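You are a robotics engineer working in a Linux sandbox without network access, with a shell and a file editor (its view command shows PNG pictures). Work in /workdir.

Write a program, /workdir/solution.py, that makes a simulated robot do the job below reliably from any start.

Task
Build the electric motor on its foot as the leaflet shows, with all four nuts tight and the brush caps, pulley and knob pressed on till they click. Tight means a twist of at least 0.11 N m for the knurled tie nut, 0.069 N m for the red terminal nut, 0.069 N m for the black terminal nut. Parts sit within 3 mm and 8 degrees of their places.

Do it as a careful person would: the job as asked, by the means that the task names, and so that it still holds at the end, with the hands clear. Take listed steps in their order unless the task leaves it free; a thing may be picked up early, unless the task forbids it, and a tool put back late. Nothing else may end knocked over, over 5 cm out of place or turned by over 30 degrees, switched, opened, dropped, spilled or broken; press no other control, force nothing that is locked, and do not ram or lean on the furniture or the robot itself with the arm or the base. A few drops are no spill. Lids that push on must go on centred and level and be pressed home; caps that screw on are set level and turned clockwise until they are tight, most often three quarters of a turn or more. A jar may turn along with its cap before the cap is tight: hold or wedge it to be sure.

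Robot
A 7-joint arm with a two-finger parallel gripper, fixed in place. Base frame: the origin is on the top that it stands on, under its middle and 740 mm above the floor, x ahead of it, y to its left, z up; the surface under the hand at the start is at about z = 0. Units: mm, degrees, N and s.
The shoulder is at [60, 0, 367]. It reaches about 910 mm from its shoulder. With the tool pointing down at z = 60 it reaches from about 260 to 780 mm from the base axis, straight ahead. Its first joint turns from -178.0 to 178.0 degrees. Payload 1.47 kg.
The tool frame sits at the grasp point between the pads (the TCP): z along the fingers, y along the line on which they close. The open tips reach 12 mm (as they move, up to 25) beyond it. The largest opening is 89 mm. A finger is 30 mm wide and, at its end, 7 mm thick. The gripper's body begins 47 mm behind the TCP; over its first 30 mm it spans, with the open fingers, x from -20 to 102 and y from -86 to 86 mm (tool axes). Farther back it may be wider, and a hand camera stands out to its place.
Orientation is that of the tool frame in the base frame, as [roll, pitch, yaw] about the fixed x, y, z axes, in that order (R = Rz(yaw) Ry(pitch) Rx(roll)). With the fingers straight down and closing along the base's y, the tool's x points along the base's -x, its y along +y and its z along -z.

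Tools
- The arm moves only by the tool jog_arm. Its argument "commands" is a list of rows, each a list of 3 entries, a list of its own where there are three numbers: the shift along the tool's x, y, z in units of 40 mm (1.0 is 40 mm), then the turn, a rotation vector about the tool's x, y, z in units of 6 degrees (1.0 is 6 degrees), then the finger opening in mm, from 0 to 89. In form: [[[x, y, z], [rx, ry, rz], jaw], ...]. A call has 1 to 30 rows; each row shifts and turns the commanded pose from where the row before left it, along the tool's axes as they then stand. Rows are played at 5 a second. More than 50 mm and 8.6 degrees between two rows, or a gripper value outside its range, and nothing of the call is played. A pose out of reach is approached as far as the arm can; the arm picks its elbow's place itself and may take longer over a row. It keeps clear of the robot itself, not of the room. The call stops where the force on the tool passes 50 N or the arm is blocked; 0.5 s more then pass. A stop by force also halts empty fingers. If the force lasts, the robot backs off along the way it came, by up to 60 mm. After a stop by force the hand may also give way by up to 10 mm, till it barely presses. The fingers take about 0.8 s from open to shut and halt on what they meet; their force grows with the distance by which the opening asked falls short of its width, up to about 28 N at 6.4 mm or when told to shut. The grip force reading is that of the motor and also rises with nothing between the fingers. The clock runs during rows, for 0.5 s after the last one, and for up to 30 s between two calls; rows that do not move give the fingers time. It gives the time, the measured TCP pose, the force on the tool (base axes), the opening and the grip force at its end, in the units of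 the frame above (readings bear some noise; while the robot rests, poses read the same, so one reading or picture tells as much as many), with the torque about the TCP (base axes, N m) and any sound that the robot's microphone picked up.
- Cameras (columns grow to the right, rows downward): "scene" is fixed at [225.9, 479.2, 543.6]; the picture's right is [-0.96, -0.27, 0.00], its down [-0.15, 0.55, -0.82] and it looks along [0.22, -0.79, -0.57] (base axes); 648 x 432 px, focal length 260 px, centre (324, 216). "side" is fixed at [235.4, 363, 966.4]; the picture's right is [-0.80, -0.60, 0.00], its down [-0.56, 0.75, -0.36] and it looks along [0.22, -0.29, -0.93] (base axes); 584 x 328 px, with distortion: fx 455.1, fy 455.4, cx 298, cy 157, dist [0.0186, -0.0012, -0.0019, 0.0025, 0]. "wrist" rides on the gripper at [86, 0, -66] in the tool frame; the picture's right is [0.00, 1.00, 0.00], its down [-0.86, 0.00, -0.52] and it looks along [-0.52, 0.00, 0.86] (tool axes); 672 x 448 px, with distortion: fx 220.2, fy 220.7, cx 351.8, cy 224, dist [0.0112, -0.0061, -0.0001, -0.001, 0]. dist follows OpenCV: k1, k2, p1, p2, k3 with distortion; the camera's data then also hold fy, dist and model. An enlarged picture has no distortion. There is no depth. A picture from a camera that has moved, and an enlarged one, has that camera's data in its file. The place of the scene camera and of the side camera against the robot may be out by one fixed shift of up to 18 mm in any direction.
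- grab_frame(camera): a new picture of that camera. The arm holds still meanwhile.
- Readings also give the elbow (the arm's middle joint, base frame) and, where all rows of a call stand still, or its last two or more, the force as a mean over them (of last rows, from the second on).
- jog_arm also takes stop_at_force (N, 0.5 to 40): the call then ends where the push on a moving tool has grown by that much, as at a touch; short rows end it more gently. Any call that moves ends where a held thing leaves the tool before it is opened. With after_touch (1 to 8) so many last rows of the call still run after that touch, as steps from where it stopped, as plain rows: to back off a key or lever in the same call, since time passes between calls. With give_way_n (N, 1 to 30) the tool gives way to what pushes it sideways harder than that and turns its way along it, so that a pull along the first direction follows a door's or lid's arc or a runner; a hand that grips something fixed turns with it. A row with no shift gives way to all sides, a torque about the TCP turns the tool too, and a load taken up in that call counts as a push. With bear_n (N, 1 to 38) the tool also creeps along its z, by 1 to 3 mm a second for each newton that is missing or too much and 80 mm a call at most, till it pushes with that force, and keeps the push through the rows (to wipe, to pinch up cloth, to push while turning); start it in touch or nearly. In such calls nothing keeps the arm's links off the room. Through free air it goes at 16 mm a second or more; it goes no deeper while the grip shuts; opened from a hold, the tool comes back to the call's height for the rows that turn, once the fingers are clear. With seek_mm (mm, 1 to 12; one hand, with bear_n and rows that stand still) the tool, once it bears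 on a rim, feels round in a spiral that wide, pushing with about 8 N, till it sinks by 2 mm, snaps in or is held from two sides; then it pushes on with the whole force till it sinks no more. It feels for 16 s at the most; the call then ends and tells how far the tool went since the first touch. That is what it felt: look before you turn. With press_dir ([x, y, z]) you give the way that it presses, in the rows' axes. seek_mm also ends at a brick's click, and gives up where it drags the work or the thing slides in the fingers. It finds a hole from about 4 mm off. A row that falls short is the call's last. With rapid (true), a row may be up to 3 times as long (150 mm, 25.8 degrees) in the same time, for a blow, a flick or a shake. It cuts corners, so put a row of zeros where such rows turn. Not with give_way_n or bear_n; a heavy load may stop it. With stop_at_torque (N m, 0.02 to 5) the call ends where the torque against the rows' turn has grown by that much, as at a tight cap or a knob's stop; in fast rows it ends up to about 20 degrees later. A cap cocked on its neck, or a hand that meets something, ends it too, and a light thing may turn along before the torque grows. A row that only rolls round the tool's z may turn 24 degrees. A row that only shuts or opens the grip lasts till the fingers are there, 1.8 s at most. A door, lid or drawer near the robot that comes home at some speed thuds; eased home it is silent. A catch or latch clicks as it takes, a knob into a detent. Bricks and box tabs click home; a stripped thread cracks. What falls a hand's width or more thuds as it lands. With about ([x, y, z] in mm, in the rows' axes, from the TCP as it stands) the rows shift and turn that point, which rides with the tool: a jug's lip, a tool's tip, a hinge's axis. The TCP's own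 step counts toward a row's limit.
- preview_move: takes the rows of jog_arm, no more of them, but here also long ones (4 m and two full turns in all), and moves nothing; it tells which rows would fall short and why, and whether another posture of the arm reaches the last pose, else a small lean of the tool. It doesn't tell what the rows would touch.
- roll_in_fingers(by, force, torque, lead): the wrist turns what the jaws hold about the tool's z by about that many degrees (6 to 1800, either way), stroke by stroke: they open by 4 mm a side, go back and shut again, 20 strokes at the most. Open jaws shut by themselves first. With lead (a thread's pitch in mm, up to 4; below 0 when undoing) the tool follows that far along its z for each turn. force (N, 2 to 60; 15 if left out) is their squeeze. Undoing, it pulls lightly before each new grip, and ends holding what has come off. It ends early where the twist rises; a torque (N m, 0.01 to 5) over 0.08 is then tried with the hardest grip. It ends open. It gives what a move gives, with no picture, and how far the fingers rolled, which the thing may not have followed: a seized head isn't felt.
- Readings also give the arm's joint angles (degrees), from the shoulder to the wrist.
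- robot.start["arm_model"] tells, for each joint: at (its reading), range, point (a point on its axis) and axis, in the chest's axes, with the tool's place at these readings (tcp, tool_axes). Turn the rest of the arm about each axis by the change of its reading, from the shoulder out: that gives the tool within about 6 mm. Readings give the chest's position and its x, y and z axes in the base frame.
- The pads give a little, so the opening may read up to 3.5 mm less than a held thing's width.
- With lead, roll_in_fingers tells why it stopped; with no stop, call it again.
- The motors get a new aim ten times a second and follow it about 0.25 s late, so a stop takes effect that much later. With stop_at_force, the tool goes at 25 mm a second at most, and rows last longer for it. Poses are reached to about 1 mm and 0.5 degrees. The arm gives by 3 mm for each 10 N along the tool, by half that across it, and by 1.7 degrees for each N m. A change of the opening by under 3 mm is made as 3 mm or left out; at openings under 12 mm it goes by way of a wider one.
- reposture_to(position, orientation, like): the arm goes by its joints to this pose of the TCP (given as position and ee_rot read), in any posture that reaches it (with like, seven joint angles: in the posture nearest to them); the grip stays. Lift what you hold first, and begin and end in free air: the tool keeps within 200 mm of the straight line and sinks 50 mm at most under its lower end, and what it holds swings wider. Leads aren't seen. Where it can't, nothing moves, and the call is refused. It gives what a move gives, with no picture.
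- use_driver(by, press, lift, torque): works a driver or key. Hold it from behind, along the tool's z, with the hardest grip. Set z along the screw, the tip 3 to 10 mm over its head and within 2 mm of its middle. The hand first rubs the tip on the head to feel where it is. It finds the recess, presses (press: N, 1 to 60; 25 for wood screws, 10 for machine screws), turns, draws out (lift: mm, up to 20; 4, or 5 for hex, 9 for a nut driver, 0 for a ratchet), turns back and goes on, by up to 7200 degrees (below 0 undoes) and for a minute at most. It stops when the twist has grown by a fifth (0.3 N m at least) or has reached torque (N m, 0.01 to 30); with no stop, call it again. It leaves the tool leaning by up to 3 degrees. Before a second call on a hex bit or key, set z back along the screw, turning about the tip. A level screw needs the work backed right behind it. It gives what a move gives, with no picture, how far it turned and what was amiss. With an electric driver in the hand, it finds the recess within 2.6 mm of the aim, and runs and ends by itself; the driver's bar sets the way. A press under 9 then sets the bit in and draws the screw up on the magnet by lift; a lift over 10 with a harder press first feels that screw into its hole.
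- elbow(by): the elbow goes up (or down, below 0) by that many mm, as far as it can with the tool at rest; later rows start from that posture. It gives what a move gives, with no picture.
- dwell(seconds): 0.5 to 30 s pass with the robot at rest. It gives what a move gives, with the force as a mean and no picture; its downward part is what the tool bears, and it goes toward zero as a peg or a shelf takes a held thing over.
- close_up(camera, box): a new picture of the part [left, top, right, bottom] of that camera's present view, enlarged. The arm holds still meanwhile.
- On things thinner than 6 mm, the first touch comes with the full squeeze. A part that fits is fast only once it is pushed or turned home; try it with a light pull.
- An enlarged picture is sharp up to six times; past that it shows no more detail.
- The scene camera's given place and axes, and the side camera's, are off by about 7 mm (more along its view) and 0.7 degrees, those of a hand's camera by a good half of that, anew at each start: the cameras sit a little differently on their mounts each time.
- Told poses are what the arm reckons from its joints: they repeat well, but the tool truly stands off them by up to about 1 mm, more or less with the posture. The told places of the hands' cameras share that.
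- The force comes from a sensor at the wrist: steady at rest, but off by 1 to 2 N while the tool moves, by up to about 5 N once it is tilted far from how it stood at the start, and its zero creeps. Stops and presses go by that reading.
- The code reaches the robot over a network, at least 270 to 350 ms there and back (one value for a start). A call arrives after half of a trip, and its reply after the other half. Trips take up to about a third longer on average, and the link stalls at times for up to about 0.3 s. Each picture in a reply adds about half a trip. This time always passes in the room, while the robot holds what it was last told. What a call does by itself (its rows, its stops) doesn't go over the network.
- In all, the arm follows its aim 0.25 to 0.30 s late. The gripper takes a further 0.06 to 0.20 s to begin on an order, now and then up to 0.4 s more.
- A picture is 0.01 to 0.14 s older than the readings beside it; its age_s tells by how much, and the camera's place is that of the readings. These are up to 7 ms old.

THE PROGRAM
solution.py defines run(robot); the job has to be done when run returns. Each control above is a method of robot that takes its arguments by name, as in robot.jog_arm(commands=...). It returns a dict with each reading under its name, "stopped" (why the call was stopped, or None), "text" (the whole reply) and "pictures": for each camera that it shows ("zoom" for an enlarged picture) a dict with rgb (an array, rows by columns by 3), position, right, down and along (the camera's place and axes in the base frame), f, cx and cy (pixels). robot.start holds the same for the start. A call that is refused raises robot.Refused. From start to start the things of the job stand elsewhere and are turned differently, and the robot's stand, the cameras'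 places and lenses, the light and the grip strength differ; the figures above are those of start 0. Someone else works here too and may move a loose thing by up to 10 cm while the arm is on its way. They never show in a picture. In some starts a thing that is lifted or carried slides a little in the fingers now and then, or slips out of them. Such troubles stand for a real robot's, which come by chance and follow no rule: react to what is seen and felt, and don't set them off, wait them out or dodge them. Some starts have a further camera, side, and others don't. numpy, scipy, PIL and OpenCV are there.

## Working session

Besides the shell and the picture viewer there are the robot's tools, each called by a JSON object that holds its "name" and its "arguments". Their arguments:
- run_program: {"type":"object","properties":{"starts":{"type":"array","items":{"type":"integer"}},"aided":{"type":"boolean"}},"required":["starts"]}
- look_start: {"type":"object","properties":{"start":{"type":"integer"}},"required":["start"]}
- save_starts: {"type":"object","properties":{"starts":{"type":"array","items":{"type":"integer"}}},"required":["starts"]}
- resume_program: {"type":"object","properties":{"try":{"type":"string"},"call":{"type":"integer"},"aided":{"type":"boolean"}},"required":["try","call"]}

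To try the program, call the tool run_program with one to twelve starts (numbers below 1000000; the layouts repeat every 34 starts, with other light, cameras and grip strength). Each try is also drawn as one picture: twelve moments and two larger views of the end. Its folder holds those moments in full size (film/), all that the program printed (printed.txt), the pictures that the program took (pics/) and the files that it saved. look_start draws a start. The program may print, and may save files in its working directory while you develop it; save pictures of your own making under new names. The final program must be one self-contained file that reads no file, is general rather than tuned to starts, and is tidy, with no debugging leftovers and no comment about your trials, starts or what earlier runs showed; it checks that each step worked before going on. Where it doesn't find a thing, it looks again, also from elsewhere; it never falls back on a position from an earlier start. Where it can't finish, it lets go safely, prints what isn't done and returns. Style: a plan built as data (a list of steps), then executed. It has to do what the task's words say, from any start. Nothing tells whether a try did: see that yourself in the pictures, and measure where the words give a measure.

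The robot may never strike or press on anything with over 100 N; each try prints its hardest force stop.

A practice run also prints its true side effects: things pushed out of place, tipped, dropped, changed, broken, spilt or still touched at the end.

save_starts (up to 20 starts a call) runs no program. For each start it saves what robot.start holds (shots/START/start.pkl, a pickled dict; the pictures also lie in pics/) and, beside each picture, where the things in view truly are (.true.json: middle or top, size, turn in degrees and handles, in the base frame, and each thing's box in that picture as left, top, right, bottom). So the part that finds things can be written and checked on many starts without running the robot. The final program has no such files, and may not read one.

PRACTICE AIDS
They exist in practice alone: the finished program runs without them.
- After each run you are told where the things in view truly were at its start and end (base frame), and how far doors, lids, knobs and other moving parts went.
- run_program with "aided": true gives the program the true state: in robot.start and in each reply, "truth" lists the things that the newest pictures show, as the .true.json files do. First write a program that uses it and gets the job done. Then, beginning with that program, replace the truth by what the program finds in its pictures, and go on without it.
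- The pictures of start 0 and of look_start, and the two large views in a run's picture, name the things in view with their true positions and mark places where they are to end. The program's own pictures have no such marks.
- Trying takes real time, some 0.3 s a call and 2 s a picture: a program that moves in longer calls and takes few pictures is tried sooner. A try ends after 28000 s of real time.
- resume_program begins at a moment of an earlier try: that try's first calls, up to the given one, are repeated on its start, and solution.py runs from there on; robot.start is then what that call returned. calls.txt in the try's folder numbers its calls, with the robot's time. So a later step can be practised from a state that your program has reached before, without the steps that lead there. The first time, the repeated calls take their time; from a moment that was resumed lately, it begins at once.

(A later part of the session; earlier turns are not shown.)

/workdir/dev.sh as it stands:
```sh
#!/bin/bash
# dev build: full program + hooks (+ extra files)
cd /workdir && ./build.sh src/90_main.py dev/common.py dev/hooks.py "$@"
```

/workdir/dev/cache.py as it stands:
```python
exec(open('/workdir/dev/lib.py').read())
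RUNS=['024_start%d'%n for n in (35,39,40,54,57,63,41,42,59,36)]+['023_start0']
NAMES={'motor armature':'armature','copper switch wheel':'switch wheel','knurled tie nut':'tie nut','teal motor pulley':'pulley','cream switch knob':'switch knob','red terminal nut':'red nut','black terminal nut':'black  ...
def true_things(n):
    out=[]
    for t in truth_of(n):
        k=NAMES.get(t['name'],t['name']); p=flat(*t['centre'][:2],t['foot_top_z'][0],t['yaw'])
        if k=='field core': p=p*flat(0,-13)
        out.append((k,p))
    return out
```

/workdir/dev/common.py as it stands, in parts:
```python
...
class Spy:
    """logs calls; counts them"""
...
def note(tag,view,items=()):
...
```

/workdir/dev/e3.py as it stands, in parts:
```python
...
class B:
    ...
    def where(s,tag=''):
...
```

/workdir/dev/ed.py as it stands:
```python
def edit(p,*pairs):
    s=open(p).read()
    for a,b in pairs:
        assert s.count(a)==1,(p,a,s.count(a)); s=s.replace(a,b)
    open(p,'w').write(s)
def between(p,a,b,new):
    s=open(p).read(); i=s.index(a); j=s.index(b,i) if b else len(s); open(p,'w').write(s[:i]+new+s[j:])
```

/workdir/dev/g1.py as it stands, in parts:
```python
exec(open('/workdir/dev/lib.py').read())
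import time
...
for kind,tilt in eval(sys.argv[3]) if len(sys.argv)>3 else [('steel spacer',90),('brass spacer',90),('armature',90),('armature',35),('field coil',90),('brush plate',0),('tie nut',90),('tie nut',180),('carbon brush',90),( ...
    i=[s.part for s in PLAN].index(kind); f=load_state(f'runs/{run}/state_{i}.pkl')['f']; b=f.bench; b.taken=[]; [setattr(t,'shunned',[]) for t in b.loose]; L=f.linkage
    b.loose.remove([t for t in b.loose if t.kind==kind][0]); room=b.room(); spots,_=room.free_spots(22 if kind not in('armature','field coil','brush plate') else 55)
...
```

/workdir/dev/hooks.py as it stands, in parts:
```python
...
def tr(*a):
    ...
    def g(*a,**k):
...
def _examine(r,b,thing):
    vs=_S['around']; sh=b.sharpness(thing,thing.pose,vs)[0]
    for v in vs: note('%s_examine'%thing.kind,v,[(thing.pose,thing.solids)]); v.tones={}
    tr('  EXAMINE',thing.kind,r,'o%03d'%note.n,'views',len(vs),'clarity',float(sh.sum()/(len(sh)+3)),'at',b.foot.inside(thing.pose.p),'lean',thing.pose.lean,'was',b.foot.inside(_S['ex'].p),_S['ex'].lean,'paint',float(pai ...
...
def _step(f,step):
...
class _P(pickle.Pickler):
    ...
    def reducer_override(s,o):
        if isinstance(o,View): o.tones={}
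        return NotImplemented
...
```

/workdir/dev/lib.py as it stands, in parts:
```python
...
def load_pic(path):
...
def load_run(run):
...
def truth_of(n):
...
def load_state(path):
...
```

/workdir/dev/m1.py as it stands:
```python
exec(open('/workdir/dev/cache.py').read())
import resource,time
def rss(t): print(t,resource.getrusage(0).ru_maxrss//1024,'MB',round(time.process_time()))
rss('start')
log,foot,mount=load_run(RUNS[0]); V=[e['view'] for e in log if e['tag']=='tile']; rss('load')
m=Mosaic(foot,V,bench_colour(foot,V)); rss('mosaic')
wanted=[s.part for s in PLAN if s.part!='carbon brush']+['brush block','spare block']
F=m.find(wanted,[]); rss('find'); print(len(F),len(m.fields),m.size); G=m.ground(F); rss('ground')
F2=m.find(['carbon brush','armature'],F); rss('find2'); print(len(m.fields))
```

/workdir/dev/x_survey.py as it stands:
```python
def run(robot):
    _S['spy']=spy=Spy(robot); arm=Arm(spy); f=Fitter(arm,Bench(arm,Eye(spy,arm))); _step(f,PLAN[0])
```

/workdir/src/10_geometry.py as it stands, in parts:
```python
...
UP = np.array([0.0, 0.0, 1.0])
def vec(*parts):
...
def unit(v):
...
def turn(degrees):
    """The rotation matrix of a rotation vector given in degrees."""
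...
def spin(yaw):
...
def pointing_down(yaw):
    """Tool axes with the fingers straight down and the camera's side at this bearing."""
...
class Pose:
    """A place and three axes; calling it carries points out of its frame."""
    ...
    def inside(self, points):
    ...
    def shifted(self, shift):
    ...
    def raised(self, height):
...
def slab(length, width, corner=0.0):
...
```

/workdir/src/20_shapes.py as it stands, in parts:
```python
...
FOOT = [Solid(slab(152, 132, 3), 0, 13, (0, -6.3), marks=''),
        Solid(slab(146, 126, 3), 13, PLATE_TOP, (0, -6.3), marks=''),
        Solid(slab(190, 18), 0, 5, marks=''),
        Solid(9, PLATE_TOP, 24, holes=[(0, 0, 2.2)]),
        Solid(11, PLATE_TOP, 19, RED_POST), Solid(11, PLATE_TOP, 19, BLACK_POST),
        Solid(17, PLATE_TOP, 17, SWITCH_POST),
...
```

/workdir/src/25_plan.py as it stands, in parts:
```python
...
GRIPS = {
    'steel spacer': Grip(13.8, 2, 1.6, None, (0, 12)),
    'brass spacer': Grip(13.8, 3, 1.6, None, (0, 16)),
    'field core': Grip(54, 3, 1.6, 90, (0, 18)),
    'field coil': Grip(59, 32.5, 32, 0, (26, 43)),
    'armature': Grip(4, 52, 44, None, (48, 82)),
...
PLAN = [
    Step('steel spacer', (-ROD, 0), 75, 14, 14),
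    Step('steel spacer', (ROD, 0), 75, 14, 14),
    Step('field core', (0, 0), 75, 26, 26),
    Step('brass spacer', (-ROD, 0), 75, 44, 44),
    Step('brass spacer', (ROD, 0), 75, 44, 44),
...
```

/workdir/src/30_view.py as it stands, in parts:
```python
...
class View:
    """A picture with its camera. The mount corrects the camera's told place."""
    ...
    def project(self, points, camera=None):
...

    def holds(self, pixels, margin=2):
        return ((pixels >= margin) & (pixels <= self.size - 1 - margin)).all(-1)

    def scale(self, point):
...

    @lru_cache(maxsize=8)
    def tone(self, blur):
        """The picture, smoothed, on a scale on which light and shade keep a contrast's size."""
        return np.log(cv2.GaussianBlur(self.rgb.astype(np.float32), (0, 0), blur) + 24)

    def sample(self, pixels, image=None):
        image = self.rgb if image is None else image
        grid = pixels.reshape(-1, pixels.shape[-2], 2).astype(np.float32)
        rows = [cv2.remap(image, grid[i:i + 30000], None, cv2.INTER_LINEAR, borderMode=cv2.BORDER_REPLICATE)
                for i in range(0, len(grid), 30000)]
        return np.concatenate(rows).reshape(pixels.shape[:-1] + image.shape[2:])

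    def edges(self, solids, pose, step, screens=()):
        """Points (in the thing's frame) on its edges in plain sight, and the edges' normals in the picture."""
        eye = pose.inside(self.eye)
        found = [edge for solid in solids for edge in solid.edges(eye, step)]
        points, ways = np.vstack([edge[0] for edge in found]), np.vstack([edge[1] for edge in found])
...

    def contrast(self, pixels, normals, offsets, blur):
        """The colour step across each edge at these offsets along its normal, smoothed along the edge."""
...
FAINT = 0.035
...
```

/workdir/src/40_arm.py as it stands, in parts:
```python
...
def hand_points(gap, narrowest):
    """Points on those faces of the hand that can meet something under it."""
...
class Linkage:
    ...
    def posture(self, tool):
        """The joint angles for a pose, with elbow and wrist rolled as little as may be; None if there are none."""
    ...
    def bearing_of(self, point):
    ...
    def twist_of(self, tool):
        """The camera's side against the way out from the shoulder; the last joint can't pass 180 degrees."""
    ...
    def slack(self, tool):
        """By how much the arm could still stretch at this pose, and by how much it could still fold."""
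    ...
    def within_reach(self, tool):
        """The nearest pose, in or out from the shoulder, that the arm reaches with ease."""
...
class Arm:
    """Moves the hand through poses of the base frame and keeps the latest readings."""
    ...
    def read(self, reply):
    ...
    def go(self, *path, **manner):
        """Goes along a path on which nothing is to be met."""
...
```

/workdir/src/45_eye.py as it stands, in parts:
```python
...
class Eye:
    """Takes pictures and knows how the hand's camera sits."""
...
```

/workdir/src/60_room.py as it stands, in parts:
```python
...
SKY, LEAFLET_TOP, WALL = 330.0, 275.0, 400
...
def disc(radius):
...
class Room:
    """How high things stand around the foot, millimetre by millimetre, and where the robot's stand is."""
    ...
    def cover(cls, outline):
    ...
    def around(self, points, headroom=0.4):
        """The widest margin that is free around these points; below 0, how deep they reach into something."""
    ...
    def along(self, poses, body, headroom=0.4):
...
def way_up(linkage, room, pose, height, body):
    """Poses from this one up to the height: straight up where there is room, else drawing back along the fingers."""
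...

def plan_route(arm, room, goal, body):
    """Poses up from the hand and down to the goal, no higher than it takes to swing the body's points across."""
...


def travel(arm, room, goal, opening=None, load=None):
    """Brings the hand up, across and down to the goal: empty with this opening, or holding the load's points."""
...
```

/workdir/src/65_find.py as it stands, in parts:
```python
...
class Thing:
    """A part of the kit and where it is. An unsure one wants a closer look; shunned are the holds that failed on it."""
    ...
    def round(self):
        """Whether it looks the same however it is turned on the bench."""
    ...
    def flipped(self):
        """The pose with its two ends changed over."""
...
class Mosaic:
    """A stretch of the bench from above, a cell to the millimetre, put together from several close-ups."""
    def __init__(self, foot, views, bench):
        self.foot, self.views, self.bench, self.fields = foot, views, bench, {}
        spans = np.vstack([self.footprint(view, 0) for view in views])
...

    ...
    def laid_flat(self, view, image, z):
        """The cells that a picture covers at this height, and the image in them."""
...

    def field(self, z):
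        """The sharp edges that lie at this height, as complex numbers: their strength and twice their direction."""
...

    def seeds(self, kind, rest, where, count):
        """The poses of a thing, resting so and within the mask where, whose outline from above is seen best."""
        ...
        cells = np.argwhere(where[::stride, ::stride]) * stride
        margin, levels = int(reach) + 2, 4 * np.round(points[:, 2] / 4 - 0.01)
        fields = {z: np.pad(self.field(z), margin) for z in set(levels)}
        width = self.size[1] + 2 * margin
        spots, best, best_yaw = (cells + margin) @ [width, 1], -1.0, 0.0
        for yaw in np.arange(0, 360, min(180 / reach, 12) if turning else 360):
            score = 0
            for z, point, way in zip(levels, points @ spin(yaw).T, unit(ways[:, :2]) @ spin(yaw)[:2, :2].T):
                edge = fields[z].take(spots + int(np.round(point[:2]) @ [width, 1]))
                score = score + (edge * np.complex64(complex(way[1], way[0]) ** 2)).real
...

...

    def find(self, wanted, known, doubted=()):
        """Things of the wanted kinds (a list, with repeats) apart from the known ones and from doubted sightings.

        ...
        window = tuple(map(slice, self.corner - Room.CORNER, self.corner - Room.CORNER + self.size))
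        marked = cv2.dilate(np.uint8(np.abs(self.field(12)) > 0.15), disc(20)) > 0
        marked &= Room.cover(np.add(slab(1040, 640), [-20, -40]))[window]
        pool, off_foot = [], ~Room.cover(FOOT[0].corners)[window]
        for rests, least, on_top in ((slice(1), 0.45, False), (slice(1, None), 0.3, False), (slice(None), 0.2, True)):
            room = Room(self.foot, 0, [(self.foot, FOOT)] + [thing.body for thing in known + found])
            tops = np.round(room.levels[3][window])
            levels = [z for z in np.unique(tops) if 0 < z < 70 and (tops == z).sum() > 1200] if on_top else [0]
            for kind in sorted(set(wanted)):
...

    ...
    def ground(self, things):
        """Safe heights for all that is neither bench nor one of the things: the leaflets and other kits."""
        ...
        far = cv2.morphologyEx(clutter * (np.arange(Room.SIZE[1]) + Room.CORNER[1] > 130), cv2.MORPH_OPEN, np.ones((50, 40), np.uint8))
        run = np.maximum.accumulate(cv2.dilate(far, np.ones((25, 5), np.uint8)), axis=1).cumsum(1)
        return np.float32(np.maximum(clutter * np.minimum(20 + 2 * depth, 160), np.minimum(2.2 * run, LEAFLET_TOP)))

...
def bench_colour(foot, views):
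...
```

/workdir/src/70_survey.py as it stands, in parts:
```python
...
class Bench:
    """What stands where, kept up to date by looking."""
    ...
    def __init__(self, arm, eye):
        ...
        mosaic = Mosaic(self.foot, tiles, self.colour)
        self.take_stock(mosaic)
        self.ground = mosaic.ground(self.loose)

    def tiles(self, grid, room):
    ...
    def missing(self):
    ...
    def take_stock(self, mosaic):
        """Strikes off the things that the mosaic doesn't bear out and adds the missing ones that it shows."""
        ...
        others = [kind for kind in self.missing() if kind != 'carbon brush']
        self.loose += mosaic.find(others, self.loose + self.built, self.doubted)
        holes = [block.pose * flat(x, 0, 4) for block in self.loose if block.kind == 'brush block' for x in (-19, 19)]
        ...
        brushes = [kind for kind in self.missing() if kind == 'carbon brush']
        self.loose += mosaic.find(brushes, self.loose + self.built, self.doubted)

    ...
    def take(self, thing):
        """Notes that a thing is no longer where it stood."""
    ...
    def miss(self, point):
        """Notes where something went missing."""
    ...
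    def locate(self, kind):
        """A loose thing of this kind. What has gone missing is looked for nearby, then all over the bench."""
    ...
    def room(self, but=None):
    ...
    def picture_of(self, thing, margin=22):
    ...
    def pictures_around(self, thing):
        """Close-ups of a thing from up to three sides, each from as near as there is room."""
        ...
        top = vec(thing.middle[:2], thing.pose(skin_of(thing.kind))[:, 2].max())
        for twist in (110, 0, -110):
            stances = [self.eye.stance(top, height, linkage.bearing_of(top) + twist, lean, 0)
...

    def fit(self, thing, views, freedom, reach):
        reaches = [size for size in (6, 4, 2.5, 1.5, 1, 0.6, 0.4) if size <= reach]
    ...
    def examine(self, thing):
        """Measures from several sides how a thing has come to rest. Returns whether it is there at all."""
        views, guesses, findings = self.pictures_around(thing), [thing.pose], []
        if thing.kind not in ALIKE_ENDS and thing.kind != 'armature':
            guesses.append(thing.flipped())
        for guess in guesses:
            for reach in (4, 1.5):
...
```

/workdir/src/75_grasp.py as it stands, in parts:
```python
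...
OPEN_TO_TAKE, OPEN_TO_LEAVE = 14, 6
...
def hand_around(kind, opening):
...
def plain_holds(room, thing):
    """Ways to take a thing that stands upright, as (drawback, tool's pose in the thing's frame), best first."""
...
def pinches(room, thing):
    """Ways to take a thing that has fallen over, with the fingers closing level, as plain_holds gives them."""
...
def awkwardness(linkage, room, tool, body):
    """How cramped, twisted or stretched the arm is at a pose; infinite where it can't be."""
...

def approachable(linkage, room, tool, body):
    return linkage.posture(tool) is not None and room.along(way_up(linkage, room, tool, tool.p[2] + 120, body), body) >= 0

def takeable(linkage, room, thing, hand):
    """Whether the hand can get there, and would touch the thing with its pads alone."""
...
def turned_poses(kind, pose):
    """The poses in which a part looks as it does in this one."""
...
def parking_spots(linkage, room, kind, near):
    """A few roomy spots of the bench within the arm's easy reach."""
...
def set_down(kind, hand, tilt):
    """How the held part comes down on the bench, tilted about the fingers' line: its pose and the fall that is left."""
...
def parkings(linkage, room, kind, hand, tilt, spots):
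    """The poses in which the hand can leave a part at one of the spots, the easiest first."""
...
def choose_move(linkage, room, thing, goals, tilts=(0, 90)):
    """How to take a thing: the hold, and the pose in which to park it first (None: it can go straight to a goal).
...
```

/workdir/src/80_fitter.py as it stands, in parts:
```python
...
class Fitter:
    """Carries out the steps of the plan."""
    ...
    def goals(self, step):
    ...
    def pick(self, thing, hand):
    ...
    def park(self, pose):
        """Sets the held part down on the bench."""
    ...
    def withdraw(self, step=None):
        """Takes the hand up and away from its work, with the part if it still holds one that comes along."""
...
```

```bash
cd /workdir && python3 - <<'EOF'
exec(open('/workdir/dev/ed.py').read())
edit('/workdir/src/65_find.py',("self.foot, self.views, self.bench, self.fields = foot, views, bench, {}","self.foot, self.views, self.bench = foot, views, bench"),
("""        margin, levels = int(reach) + 2, 4 * np.round(points[:, 2] / 4 - 0.01)
        fields = {z: np.pad(self.field(z), margin) for z in set(levels)}
        width = self.size[1] + 2 * margin
        spots, best, best_yaw = (cells + margin) @ [width, 1], -1.0, 0.0
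""","""        levels = 4 * np.round(points[:, 2] / 4 - 0.01)
        fields, row = {z: self.field(z) for z in set(levels)}, [self.size[1], 1]
        spots, best, best_yaw = cells @ row, -1.0, 0.0
"""),("fields[z].take(spots + int(np.round(point[:2]) @ [width, 1]))","fields[z].take(spots + int(np.round(point[:2]) @ row), mode='clip')"))
between('/workdir/src/65_find.py','    def field(self, z):','    def seeds(','''    @lru_cache(maxsize=8)
    def field(self, z):
        """The sharp edges that lie at this height, as complex numbers: their strength and twice their direction."""
        total, count = np.zeros(self.size, np.complex64), np.zeros(self.size, np.float32)
        for view, sight in zip(self.views, self.sights):
            cells, tone = self.laid_flat(view, view.tone(0.8), z)
            edge = ((cv2.Sobel(tone, -1, 0, 1) + 1j * cv2.Sobel(tone, -1, 1, 0)) ** 2).sum(-1) / 64 + 1e-9
            steep = np.sqrt(np.abs(edge))
            ridge = np.maximum(steep - 0.8 * cv2.GaussianBlur(steep, (0, 0), 2.5) - 0.004, 0)
            seen = self.laid_flat(view, sight, z)[1]
            total[cells] += seen * edge / np.abs(edge) * ridge / (ridge + FAINT)
            count[cells] += seen
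        total /= np.maximum(count, 1)
        return cv2.GaussianBlur(total[..., None].view(np.float32), (0, 0), 0.9).view(np.complex64)[..., 0]

''')
EOF
sed -i 's/len(m.fields),//; s/print(len(m.fields))//' dev/m1.py; python3 dev/m1.py; sed -i 's/v.tones={}/pass/; s/o.tones={}/pass/' dev/hooks.py; ./dev.sh dev/x_survey.py
```

```text
start 92 MB 1
load 120 MB 1
mosaic 145 MB 1
find 306 MB 18
19 [1096  839]
ground 307 MB 19
find2 321 MB 51
2037 solution.py
```

```bash
cd /workdir && cat > dev/r1.py <<'EOF'
exec(open('/workdir/dev/lib.py').read())
ims=[]
for a in sys.argv[1:]:
    run,i=a.split(':'); f=load_state(f'runs/{run}/state_{i}.pkl')['f']; b=f.bench
    R=b.room().levels[-1]
    im=cv2.applyColorMap(np.uint8(np.sqrt(np.minimum(R,300)/300)*255),cv2.COLORMAP_INFERNO).transpose(1,0,2)[::-1].copy()
    for t in b.loose:
        u=b.foot.inside(t.middle); cv2.putText(im,t.kind[:9],(int(u[0]+640)+8,int(520-u[1])),0,.45,(255,255,255),1)
    u=b.foot.inside([0,0,0]); cv2.circle(im,(int(u[0]+640),int(520-u[1])),60,(0,255,0),1); cv2.putText(im,a,(150,130),0,.8,(0,255,0),2)
    ims.append(im[100:-140,100:-140])
while len(ims)%2: ims.append(0*ims[0])
cv2.imwrite('v/r.png',cv2.resize(np.vstack([np.hstack(ims[i:i+2]) for i in range(0,len(ims),2)]),None,fx=.7,fy=.7,interpolation=cv2.INTER_AREA))
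EOF
python3 dev/r1.py 028_start46:0 028_start34:0; python3 mont.py v/a.png 2 1.0 runs/028_start46/pics/000_s*.png
```

```text
(no output)
```

View /workdir/v/r.png

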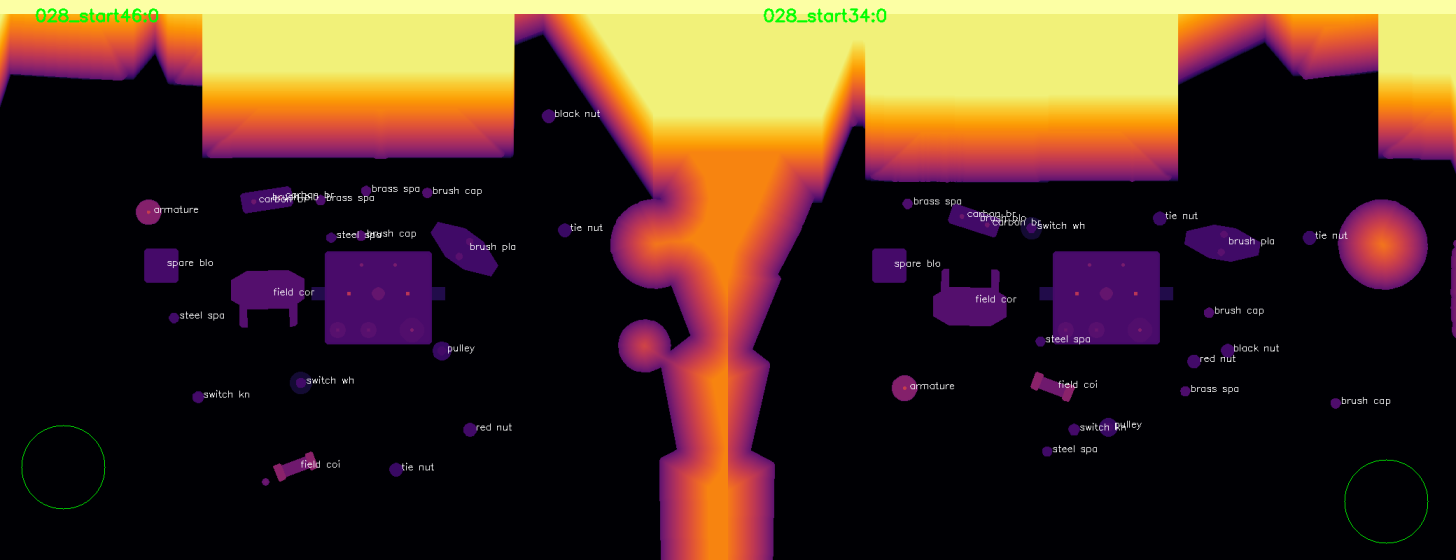

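View /workdir/v/a.png

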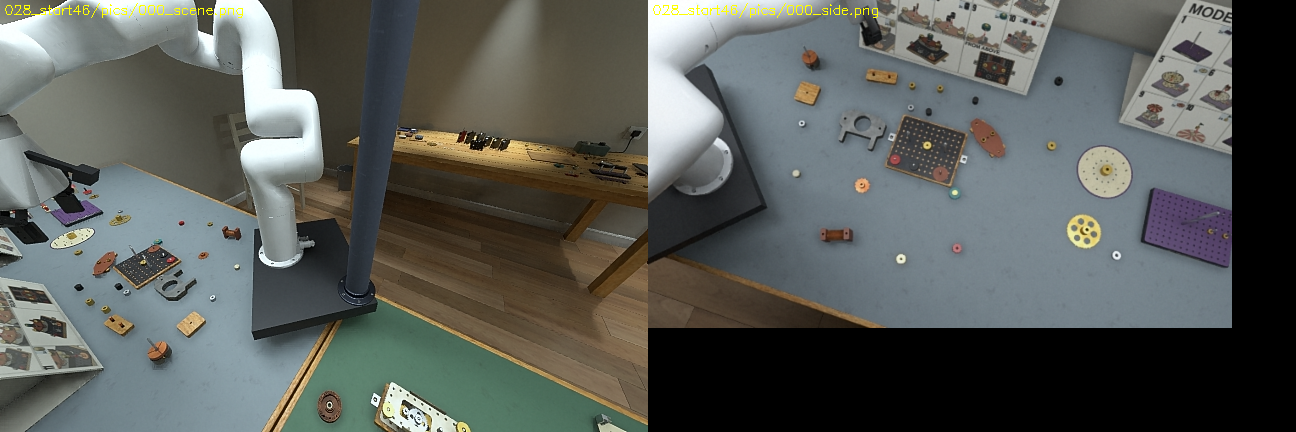

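```bash
cd /workdir && cat > dev/g2.py <<'EOF'
exec(open('/workdir/dev/lib.py').read())
run,i=sys.argv[1],int(sys.argv[2]); f=load_state(f'runs/{run}/state_{i}.pkl')['f']; b=f.bench; L=f.linkage; step=PLAN[i]
th=min([t for t in b.loose if t.kind==step.part],key=lambda t:np.linalg.norm(t.pose.p-b.foot.p)); room=b.room(th); body=hand_around(th.kind,OPEN_TO_TAKE)
print(th.pose.p,np.linalg.norm(th.pose.p[:2]),L.longest,L.hand_length,L.wrist_offset)
for d,h in plain_holds(room,th):
    t=th.pose*h; sl=min(L.slack(t)+L.slack(t.raised(25))); m=room.around(t(body))
    if sl>-15 and m>-25 and abs(L.twist_of(t))<160: print(d,'tw',round(L.twist_of(t)),'slack',round(sl),round(min(L.slack(t))),'m',round(float(m),1),'post',L.posture(t) is not None,'way',round(float(room.along(way_up(L,room,t,t.p[2]+120,body),body)),1))
EOF
python3 dev/g2.py 028_start46 15
```

```text
[ 844.13 -136.76    0.  ] 855.140865546217 648.985525979388 246.79202000000006 75.97073251069851
```

```bash
cd /workdir && sed -i 's/if sl>-15 and m>-25 and abs(L.twist_of(t))<160/if sl>0 and m>-60 and abs(L.twist_of(t))<160 and d<24/' dev/g2.py && python3 dev/g2.py 028_start46 15 | head -50
```

```text
[ 844.13 -136.76    0.  ] 855.140865546217 648.985525979388 246.79202000000006 75.97073251069851
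22.5 tw 45 slack 5 5 m -53.0 post True way -41.0
22.5 tw -135 slack 5 5 m -53.0 post True way -41.0
```

```bash
cd /workdir && sed -i 's/if sl>0 and m>-60 and abs(L.twist_of(t))<160 and d<24/if sl>-30 and m>-45 and abs(L.twist_of(t))<160/' dev/g2.py && python3 dev/g2.py 028_start46 15 | head -50; python3 - <<'EOF'
exec(open('/workdir/dev/lib.py').read())
f=load_state('runs/028_start46/state_15.pkl')['f']; b=f.bench; print(b.foot.p,b.foot.yaw); g=b.ground
for y in (190,200,220,250,300): print(y,g[640+170:640+215:3,520+y].round())
for n in range(34):
    T=truth_of(n); print(n,[(t['name'][:9],int(np.hypot(*t['centre'][:2]))) for t in T if np.hypot(*t['centre'][:2])>790],end='; ')
EOF
```

```text
[ 844.13 -136.76    0.  ] 855.140865546217 648.985525979388 246.79202000000006 75.97073251069851
22.5 tw 55 slack -17 -17 m -31.0 post False way -12.2
22.5 tw -125 slack -17 -17 m -31.0 post False way -12.2
27.0 tw 46 slack 9 9 m -36.1 post True way -25.2
27.0 tw 56 slack -16 -16 m -14.1 post False way 0.0
27.0 tw -134 slack 9 9 m -36.1 post True way -24.1
27.0 tw -124 slack -16 -16 m -23.9 post False way -13.0
[ 492.61 -143.3     0.  ] -45.07425764900143
190 [0. 0. 0. 0. 0. 0. 0. 0. 0. 0. 0. 0. 0. 0. 0.]
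200 [32. 32. 29. 24. 15. 15. 15. 13.  0.  0.  0.  0.  0.  0.  0.]
220 [59. 59. 59. 59. 59. 59. 59. 57.  0.  0.  0.  0.  0.  0.  0.]
250 [125. 125. 125. 125. 125. 125. 125. 123.  35.   0.   0.   0.   0.   0.   0.]
300 [235. 235. 235. 235. 235. 235. 235. 233. 145.   0.   0.   0.   0.   0.   0.]
0 [('brass spa', 804)]; 1 []; 2 [('brush pla', 795), ('knurled t', 790), ('brush cap', 818)]; 3 [('brass spa', 850)]; 4 [('teal moto', 816)]; 5 []; 6 [('brush cap', 845), ('brush cap', 840), ('teal moto', 810)]; 7 [('teal moto', 809)]; 8 [('knurled t', 844)]; 9 []; 10 []; 11 []; 12 [('knurled t', 791)]; 13 []; 14 []; 15 []; 16 [('motor arm', 880)]; 17 [('motor arm', 845)]; 18 [('brush cap', 811)]; 19 [('brush cap', 840), ('teal moto', 799), ('red termi', 832)]; 20 []; 21 []; 22 [('copper sw', 872), ('brush cap', 818)]; 23 []; 24 []; 25 [('brass spa', 854)]; 26 [('motor arm', 873), ('cream swi', 793)]; 27 [('knurled t', 810), ('brush cap', 846)]; 28 [('brass spa', 816)]; 29 [('motor arm', 875)]; 30 [('knurled t', 819), ('brush cap', 880)]; 31 [('field coi', 837)]; 32 []; 33 []; 
```

```bash
cd /workdir && cat > dev/l1.py <<'EOF'
exec(open('/workdir/dev/lib.py').read())
from scipy.optimize import least_squares
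d=load_state('runs/028_start46/stock_2.pkl'); foot=d['foot']; files=sorted(glob.glob('runs/028_start46/pics/*zoom.png')); ims=[]
for p,c,s in d['views']:
    for fn in files:
        j=json.load(open(fn[:-4]+'.json')); j=j.get('camera',j) if isinstance(j.get('camera'),dict) else j
        if np.allclose(j['position'],p,atol=.2) and np.allclose([j['cx']-.5,j['cy']-.5],c,atol=.3):
            v=View(load_pic(fn),d['mount']); im=v.rgb[:,:,::-1].copy()
            for x in (170,180,190):
                for y in (190,200,210):
                    u=v.project(foot([x,y,0])); cv2.circle(im,tuple(u.round().astype(int)),2,(0,0,255),-1)
            for sl,col in ((2.2,(0,255,0)),(2.75,(255,0,0))):
              for t in range(0,110,5):
                u=v.project(foot([180,200+t,sl*t])); cv2.circle(im,tuple(u.round().astype(int)),1,col,-1)
            ims.append(im); break
cv2.imwrite('v/a.png',np.vstack([np.hstack(ims[:2]),np.hstack(ims[2:4])]))
EOF
python3 dev/l1.py
```

```text
(no output)
```

View /workdir/v/a.png

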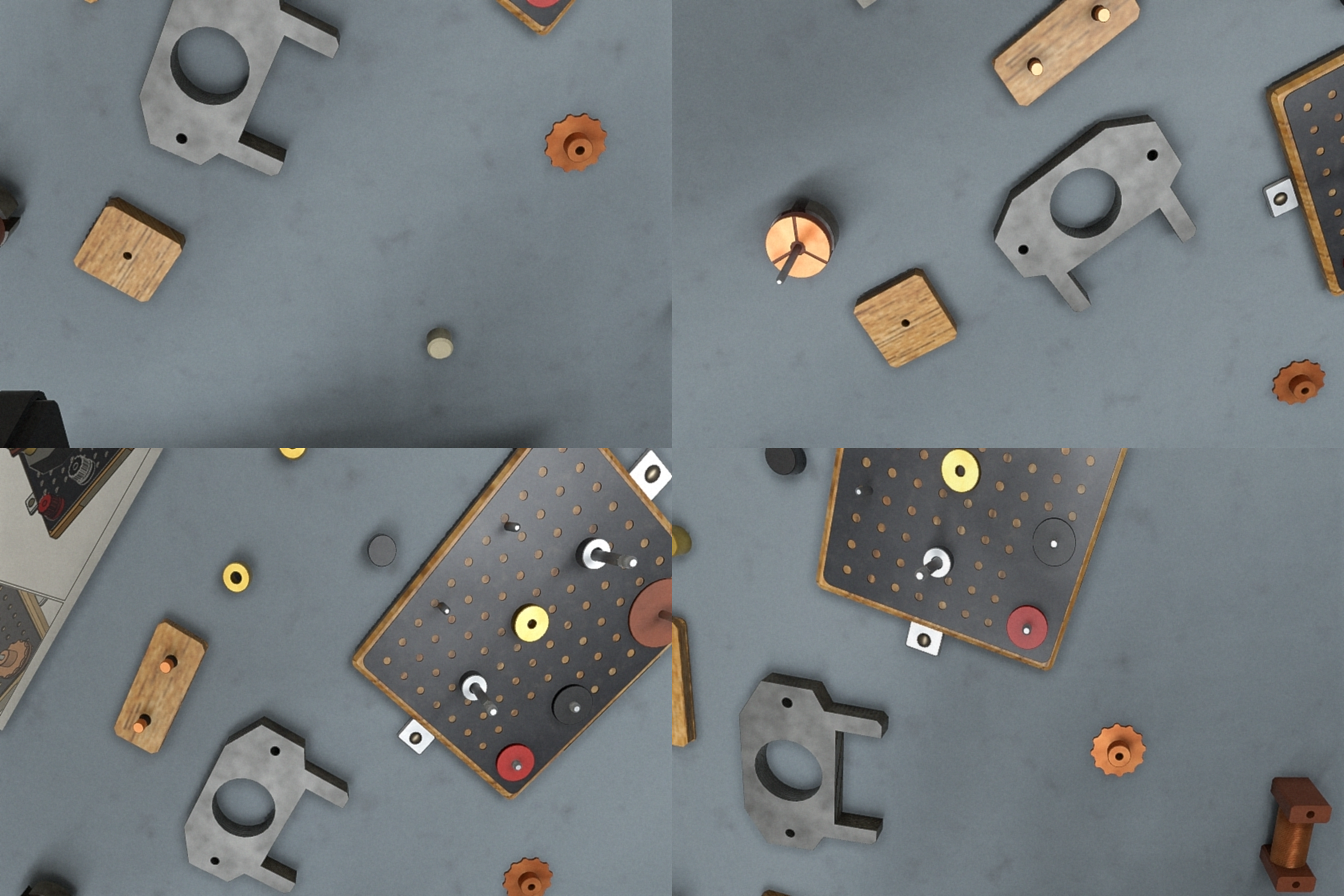

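```bash
cd /workdir && sed -i 's/stock_2/stock_3/' dev/l1.py && python3 dev/l1.py
```

```text
(no output)
```

View /workdir/v/a.png

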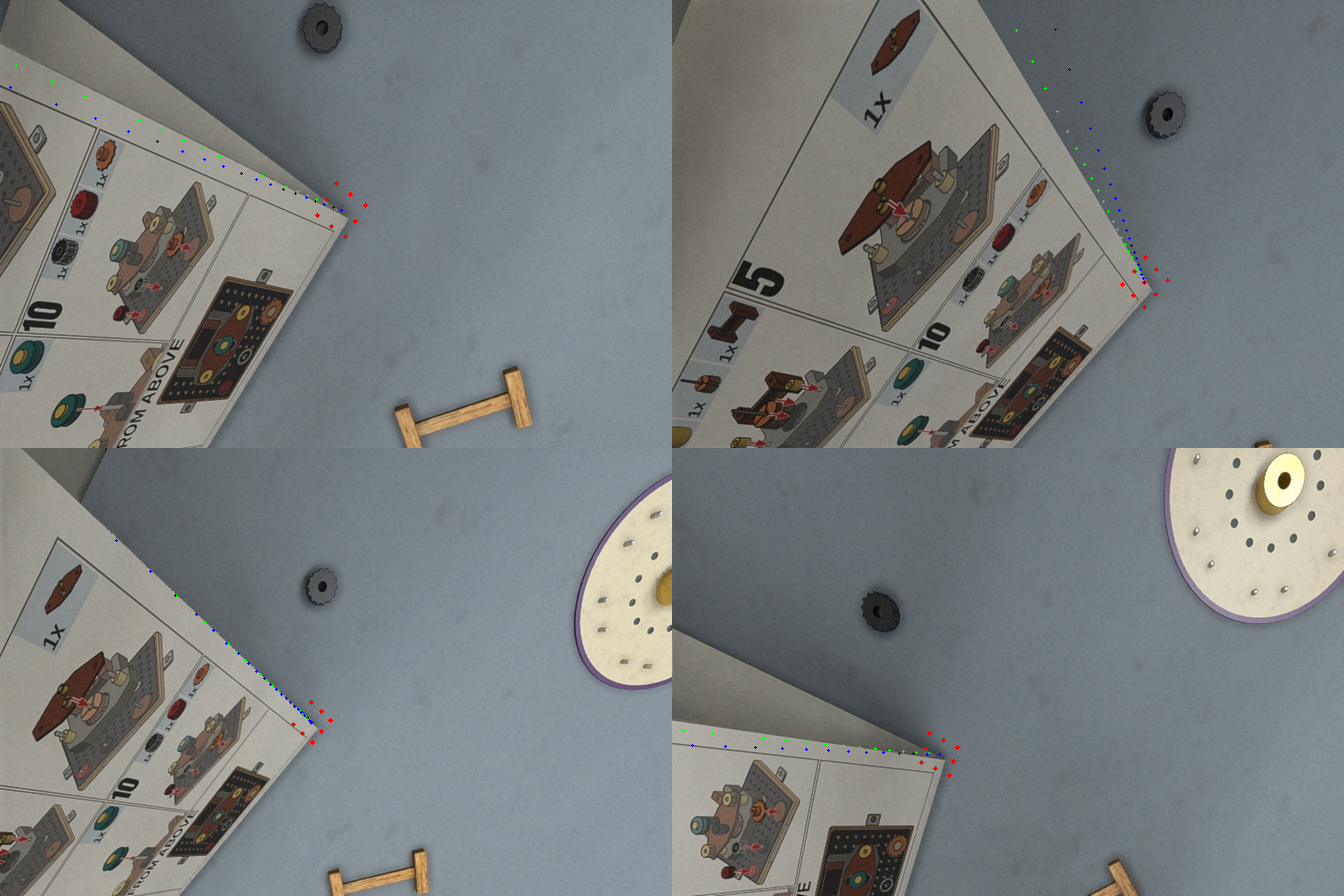

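```bash
cd /workdir && cat > dev/l2.py <<'EOF'
exec(open('/workdir/dev/cache.py').read())
for run in RUNS:
    n=int(run.split('start')[1]); log,foot,mount=load_run(run); V=[e['view'] for e in log if e['tag']=='tile']
    m=Mosaic(foot,V,bench_colour(foot,V)); G=m.ground([Thing(k,p) for k,p in true_things(n)])
    y0=np.argmax(G[640,520:]>270)-123; row=G[:,520+y0+30]>55; lab,_=ndimage.label(row); xs=np.flatnonzero(lab==lab[640])-640; out=[]
    for x0 in (xs[0]+12,xs[-1]-12):
        best=[]
        for sl in np.arange(1.2,2.8,.05):
          for dx in range(-4,5):
            for dy in (-2,0,2):
              t=np.arange(5,100,4.); P=foot(np.stack([0*t+x0+dx,y0+dy+t,sl*t],1)); Q=foot(np.stack([0*t+x0+dx,y0+dy+t+.1,sl*(t+.1)],1)); sc=0
              for v in V:
                u=v.project(P); k=v.holds(u,4)&(v.camera.inside(P)[:,2]>20)
                if k.sum()>3: sc+=np.minimum(v.contrast(u[k],unit(v.project(Q)-u)[k,::-1]*[-1,1],np.zeros(1),1.0),.15).sum()
              best.append((round(float(sc),1),round(float(sl),2),int(x0+dx),int(y0+dy)))
        out.append(max(best))
    print(run,y0,xs[0],xs[-1],out,flush=True)
EOF
timeout 550 python3 dev/l2.py
```

```text
024_start35 197 -232 212 [(5.4, 1.75, -219, 195), (7.4, 1.65, 200, 197)]
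024_start39 196 -268 157 [(4.0, 1.45, -255, 194), (3.2, 1.85, 149, 194)]
024_start40 174 -303 140 [(6.4, 1.7, -287, 174), (8.8, 1.75, 128, 176)]
024_start54 200 -266 178 [(6.4, 1.75, -257, 198), (5.9, 1.7, 164, 198)]
024_start57 179 -257 160 [(5.7, 1.95, -247, 177), (2.1, 2.65, 146, 179)]
024_start63 183 -105 249 [(4.7, 1.45, -96, 183), (3.1, 1.75, 233, 183)]
024_start41 188 -246 202 [(7.2, 1.7, -231, 186), (7.1, 1.75, 189, 186)]
024_start42 170 -136 639 [(8.0, 1.75, -126, 170), (0.0, 2.75, 631, 172)]
024_start59 192 -183 259 [(8.9, 1.75, -173, 192), (6.3, 1.7, 247, 190)]
024_start36 191 -253 194 [(7.2, 1.75, -240, 191), (6.4, 1.6, 180, 189)]
023_start0 160 -344 100 [(5.1, 1.7, -332, 158), (8.2, 1.7, 88, 158)]
```

```bash
cd /workdir && python3 - <<'EOF'
exec(open('/workdir/dev/ed.py').read())
edit('/workdir/src/65_find.py',("np.ones((25, 5), np.uint8)","np.ones((11, 5), np.uint8)"),
("np.float32(np.maximum(clutter * np.minimum(20 + 2 * depth, 160), np.minimum(2.2 * run, LEAFLET_TOP)))","np.float32(np.where(run > 0, np.minimum(1.8 * run, LEAFLET_TOP), clutter * np.minimum(20 + 2 * depth, 160)))"),
("def find(self, wanted, known, doubted=()):","def find(self, wanted, known, doubted, within):"),
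("apart from the known ones and from doubted sightings.","within a mask, apart from known and doubted ones."),
("""        marked = cv2.dilate(np.uint8(np.abs(self.field(12)) > 0.15), disc(20)) > 0
        marked &= Room.cover(np.add(slab(1040, 640), [-20, -40]))[window]
""","""        marked = within[window] & (cv2.dilate(np.uint8(np.abs(self.field(12)) > 0.15), disc(20)) > 0)
"""),
("""            room = Room(self.foot, 0, [(self.foot, FOOT)] + [thing.body for thing in known + found])
            tops = np.round(room.levels[3][window])
""","""            bodies = [(self.foot, FOOT)] + [thing.body for thing in known + found]
            tops = np.round(Room(self.foot, 0, bodies).levels[3][window])
"""))
edit('/workdir/src/70_survey.py',("""        self.take_stock(mosaic)
        self.ground = mosaic.ground(self.loose)
""","""        self.range = Room.cover(np.add(slab(1040, 640), [-20, -40]))
        self.take_stock(mosaic)
        self.ground = mosaic.ground(self.loose)
        self.range &= self.ground <= (90 if self.missing() else 0)
"""),("mosaic.find(others, self.loose + self.built, self.doubted)","mosaic.find(others, self.loose + self.built, self.doubted, self.range)"),
("mosaic.find(brushes, self.loose + self.built, self.doubted)","mosaic.find(brushes, self.loose + self.built, self.doubted, self.range)"),
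("""        views, guesses, findings = self.pictures_around(thing), [thing.pose], []
""","""        views, guesses, findings = self.pictures_around(thing), [thing.pose], []
        if not views:
            return False
"""))
between('/workdir/src/70_survey.py',"        for twist in (110, 0, -110):","    def fit(",'''        outward, body = linkage.bearing_of(top), hand_points(40, 40)
        for twist in (110, 0, -110):
            stances = (Pose(top, spin(outward) @ turn([0, -lean, 0]) @ pointing_down(twist)) * Pose(-height * UP)
                       for height in range(55, 260, 20) for lean in (0, 25, -25, 45))
            stance = next((tool for tool in stances if min(linkage.slack(tool)) > 4 and room.around(tool(body), 10) >= 6
                           and approachable(linkage, room, tool, body)), None)
            if stance:
                travel(self.arm, room, stance, 40)
                views.append(self.picture_of(thing, 30))
        return views

''')
s=open('/workdir/src/75_grasp.py').read(); i=s.index('def approachable'); j=s.index('def takeable'); f=s[i:j]; open('/workdir/src/75_grasp.py','w').write(s[:i]+s[j:])
edit('/workdir/src/60_room.py',('def plan_route(',f+'def plan_route('))
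edit('/workdir/dev/hooks.py',("    vs=_S['around']; sh","    if not _S['around']: return tr('  EXAMINE no views',thing.kind)\n    vs=_S['around']; sh"))
EOF
cat > dev/x_sab.py <<'EOF'
# practice only: tips / flips / drops a part before its step, then hides it from the program
def _tip(f,thing,tilt):
    b,L=f.bench,f.linkage; room=b.room(thing); kind=thing.kind; body=hand_around(kind,OPEN_TO_TAKE)
    holds=pinches(room,thing) if not thing.upright or GRIPS[kind].closing is not None else plain_holds(room,thing)
    rk=[(d*.1+set_down(kind,h,tilt)[1]+awkwardness(L,room,thing.pose*h,body),h) for d,h in holds if set_down(kind,h,tilt)[1]<12]
    spots=parking_spots(L,room,kind,thing.middle); _R.shuffle(spots)
    for c,h in sorted(rk,key=lambda e:e[0])[:25]:
        if np.isfinite(c) and takeable(L,room,thing,h):
            p=next(parkings(L,room,kind,h,tilt,spots),None)
            if p: f.pick(thing,h); f.park(p); return True
def _drop(f,thing,H):
    arm,b=f.arm,f.bench; hand,_=choose_move(f.linkage,b.room(thing),thing,turned_poses(thing.kind,thing.pose)); f.pick(thing,hand)
    arm.go(f.linkage.within_reach(arm.aim.raised(H))); d=unit(vec((b.foot.p-arm.aim.p)[:2],0))@spin(_R.uniform(-60,60)); w=GRIPS[thing.kind].width
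    rows,goal=arm.rows([arm.aim.shifted(45*d)],15)
    for r in rows[1:]: r[2]=min(w+25,89)
    arm.read(arm.robot.jog_arm(commands=rows)); arm.aim=arm.tool; arm.jaw=min(w+25,89); f.held=None; b.miss(arm.tool.p); f.withdraw()
def _sab(f,step):
    global _R
    b=f.bench; i=PLAN.index(step); _R=np.random.default_rng(int(abs(b.foot.p[0]*100))+i); mode=SAB(i,step,_R)
    if not mode: return
    try:
        thing=b.locate(step.part); tr('SAB',mode,step.part)
        if mode=='drop': return _drop(f,thing,_R.uniform(90,130))
        if not _tip(f,thing,90): return tr('SAB cannot')
        views=b.pictures_around(thing); thing.pose=b.fit(thing,views,[3,3,0,0,0,15],6).pose; note('sab_side',views[0],[thing.body])
        if mode=='flip' and _tip(f,thing,180): tr('SAB flipped')
        tr('SAB done',b.foot.inside(thing.pose.p),thing.pose.lean)
        b.loose.remove(thing); b.miss(thing.pose.p)
    except Trouble as t: tr('SAB failed',t); f.withdraw()
_co=Fitter.carry_out
def _co2(f,step):
    _S['fitter']=f; _sab(f,step); _co(f,step)
Fitter.carry_out=_co2
EOF
cat > dev/x_flip.py <<'EOF'
KINDS=['red nut','black nut','switch knob','pulley','switch wheel','tie nut','brush cap']
def run(robot):
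    global _R
    _S['spy']=spy=Spy(robot); arm=Arm(spy); f=Fitter(arm,Bench(arm,Eye(spy,arm))); _step(f,PLAN[0]); b=f.bench; _R=np.random.default_rng(1)
    for kind in KINDS:
        try:
            thing=b.locate(kind); tr('FLIP',kind); b.examine(Thing(kind,thing.pose))
            for tilt in (90,180):
                if not _tip(f,thing,tilt): tr('cannot'); break
                t2=Thing(kind,thing.pose); b.loose.remove(thing); b.loose.append(t2); tr('  truth',tilt,thing.pose.R[:,2]); b.examine(t2); tr('  seen',t2.pose.R[:,2]); b.loose.remove(t2); b.loose.append(thing)
                thing.pose=t2.pose if t2.pose.R[:,2]@thing.pose.R[:,2]>0 else t2.flipped(); thing.unsure=False
        except Trouble as t: print(kind,t); f.withdraw(); f.held=None
EOF
python3 - <<'EOF'
exec(open('/workdir/dev/lib.py').read())
f=load_state('runs/028_start46/state_15.pkl')['f']; b=f.bench
b.ground[640+186:640+200,:]=0; b.ground[:640+186,520+190:]=np.minimum(b.ground[:640+186,520+190:],np.maximum(1.8*(np.arange(190,520)-192),0))
th=[t for t in b.loose if t.kind=='black nut'][0]; h,p=choose_move(f.linkage,b.room(th),th,f.goals(PLAN[15])); print(h and (h.lean,f.linkage.twist_of(th.pose*h)),p and p.p)
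EOF
./dev.sh dev/x_sab.py dev/x_flip.py
```

```text
None None
2085 solution.py
```

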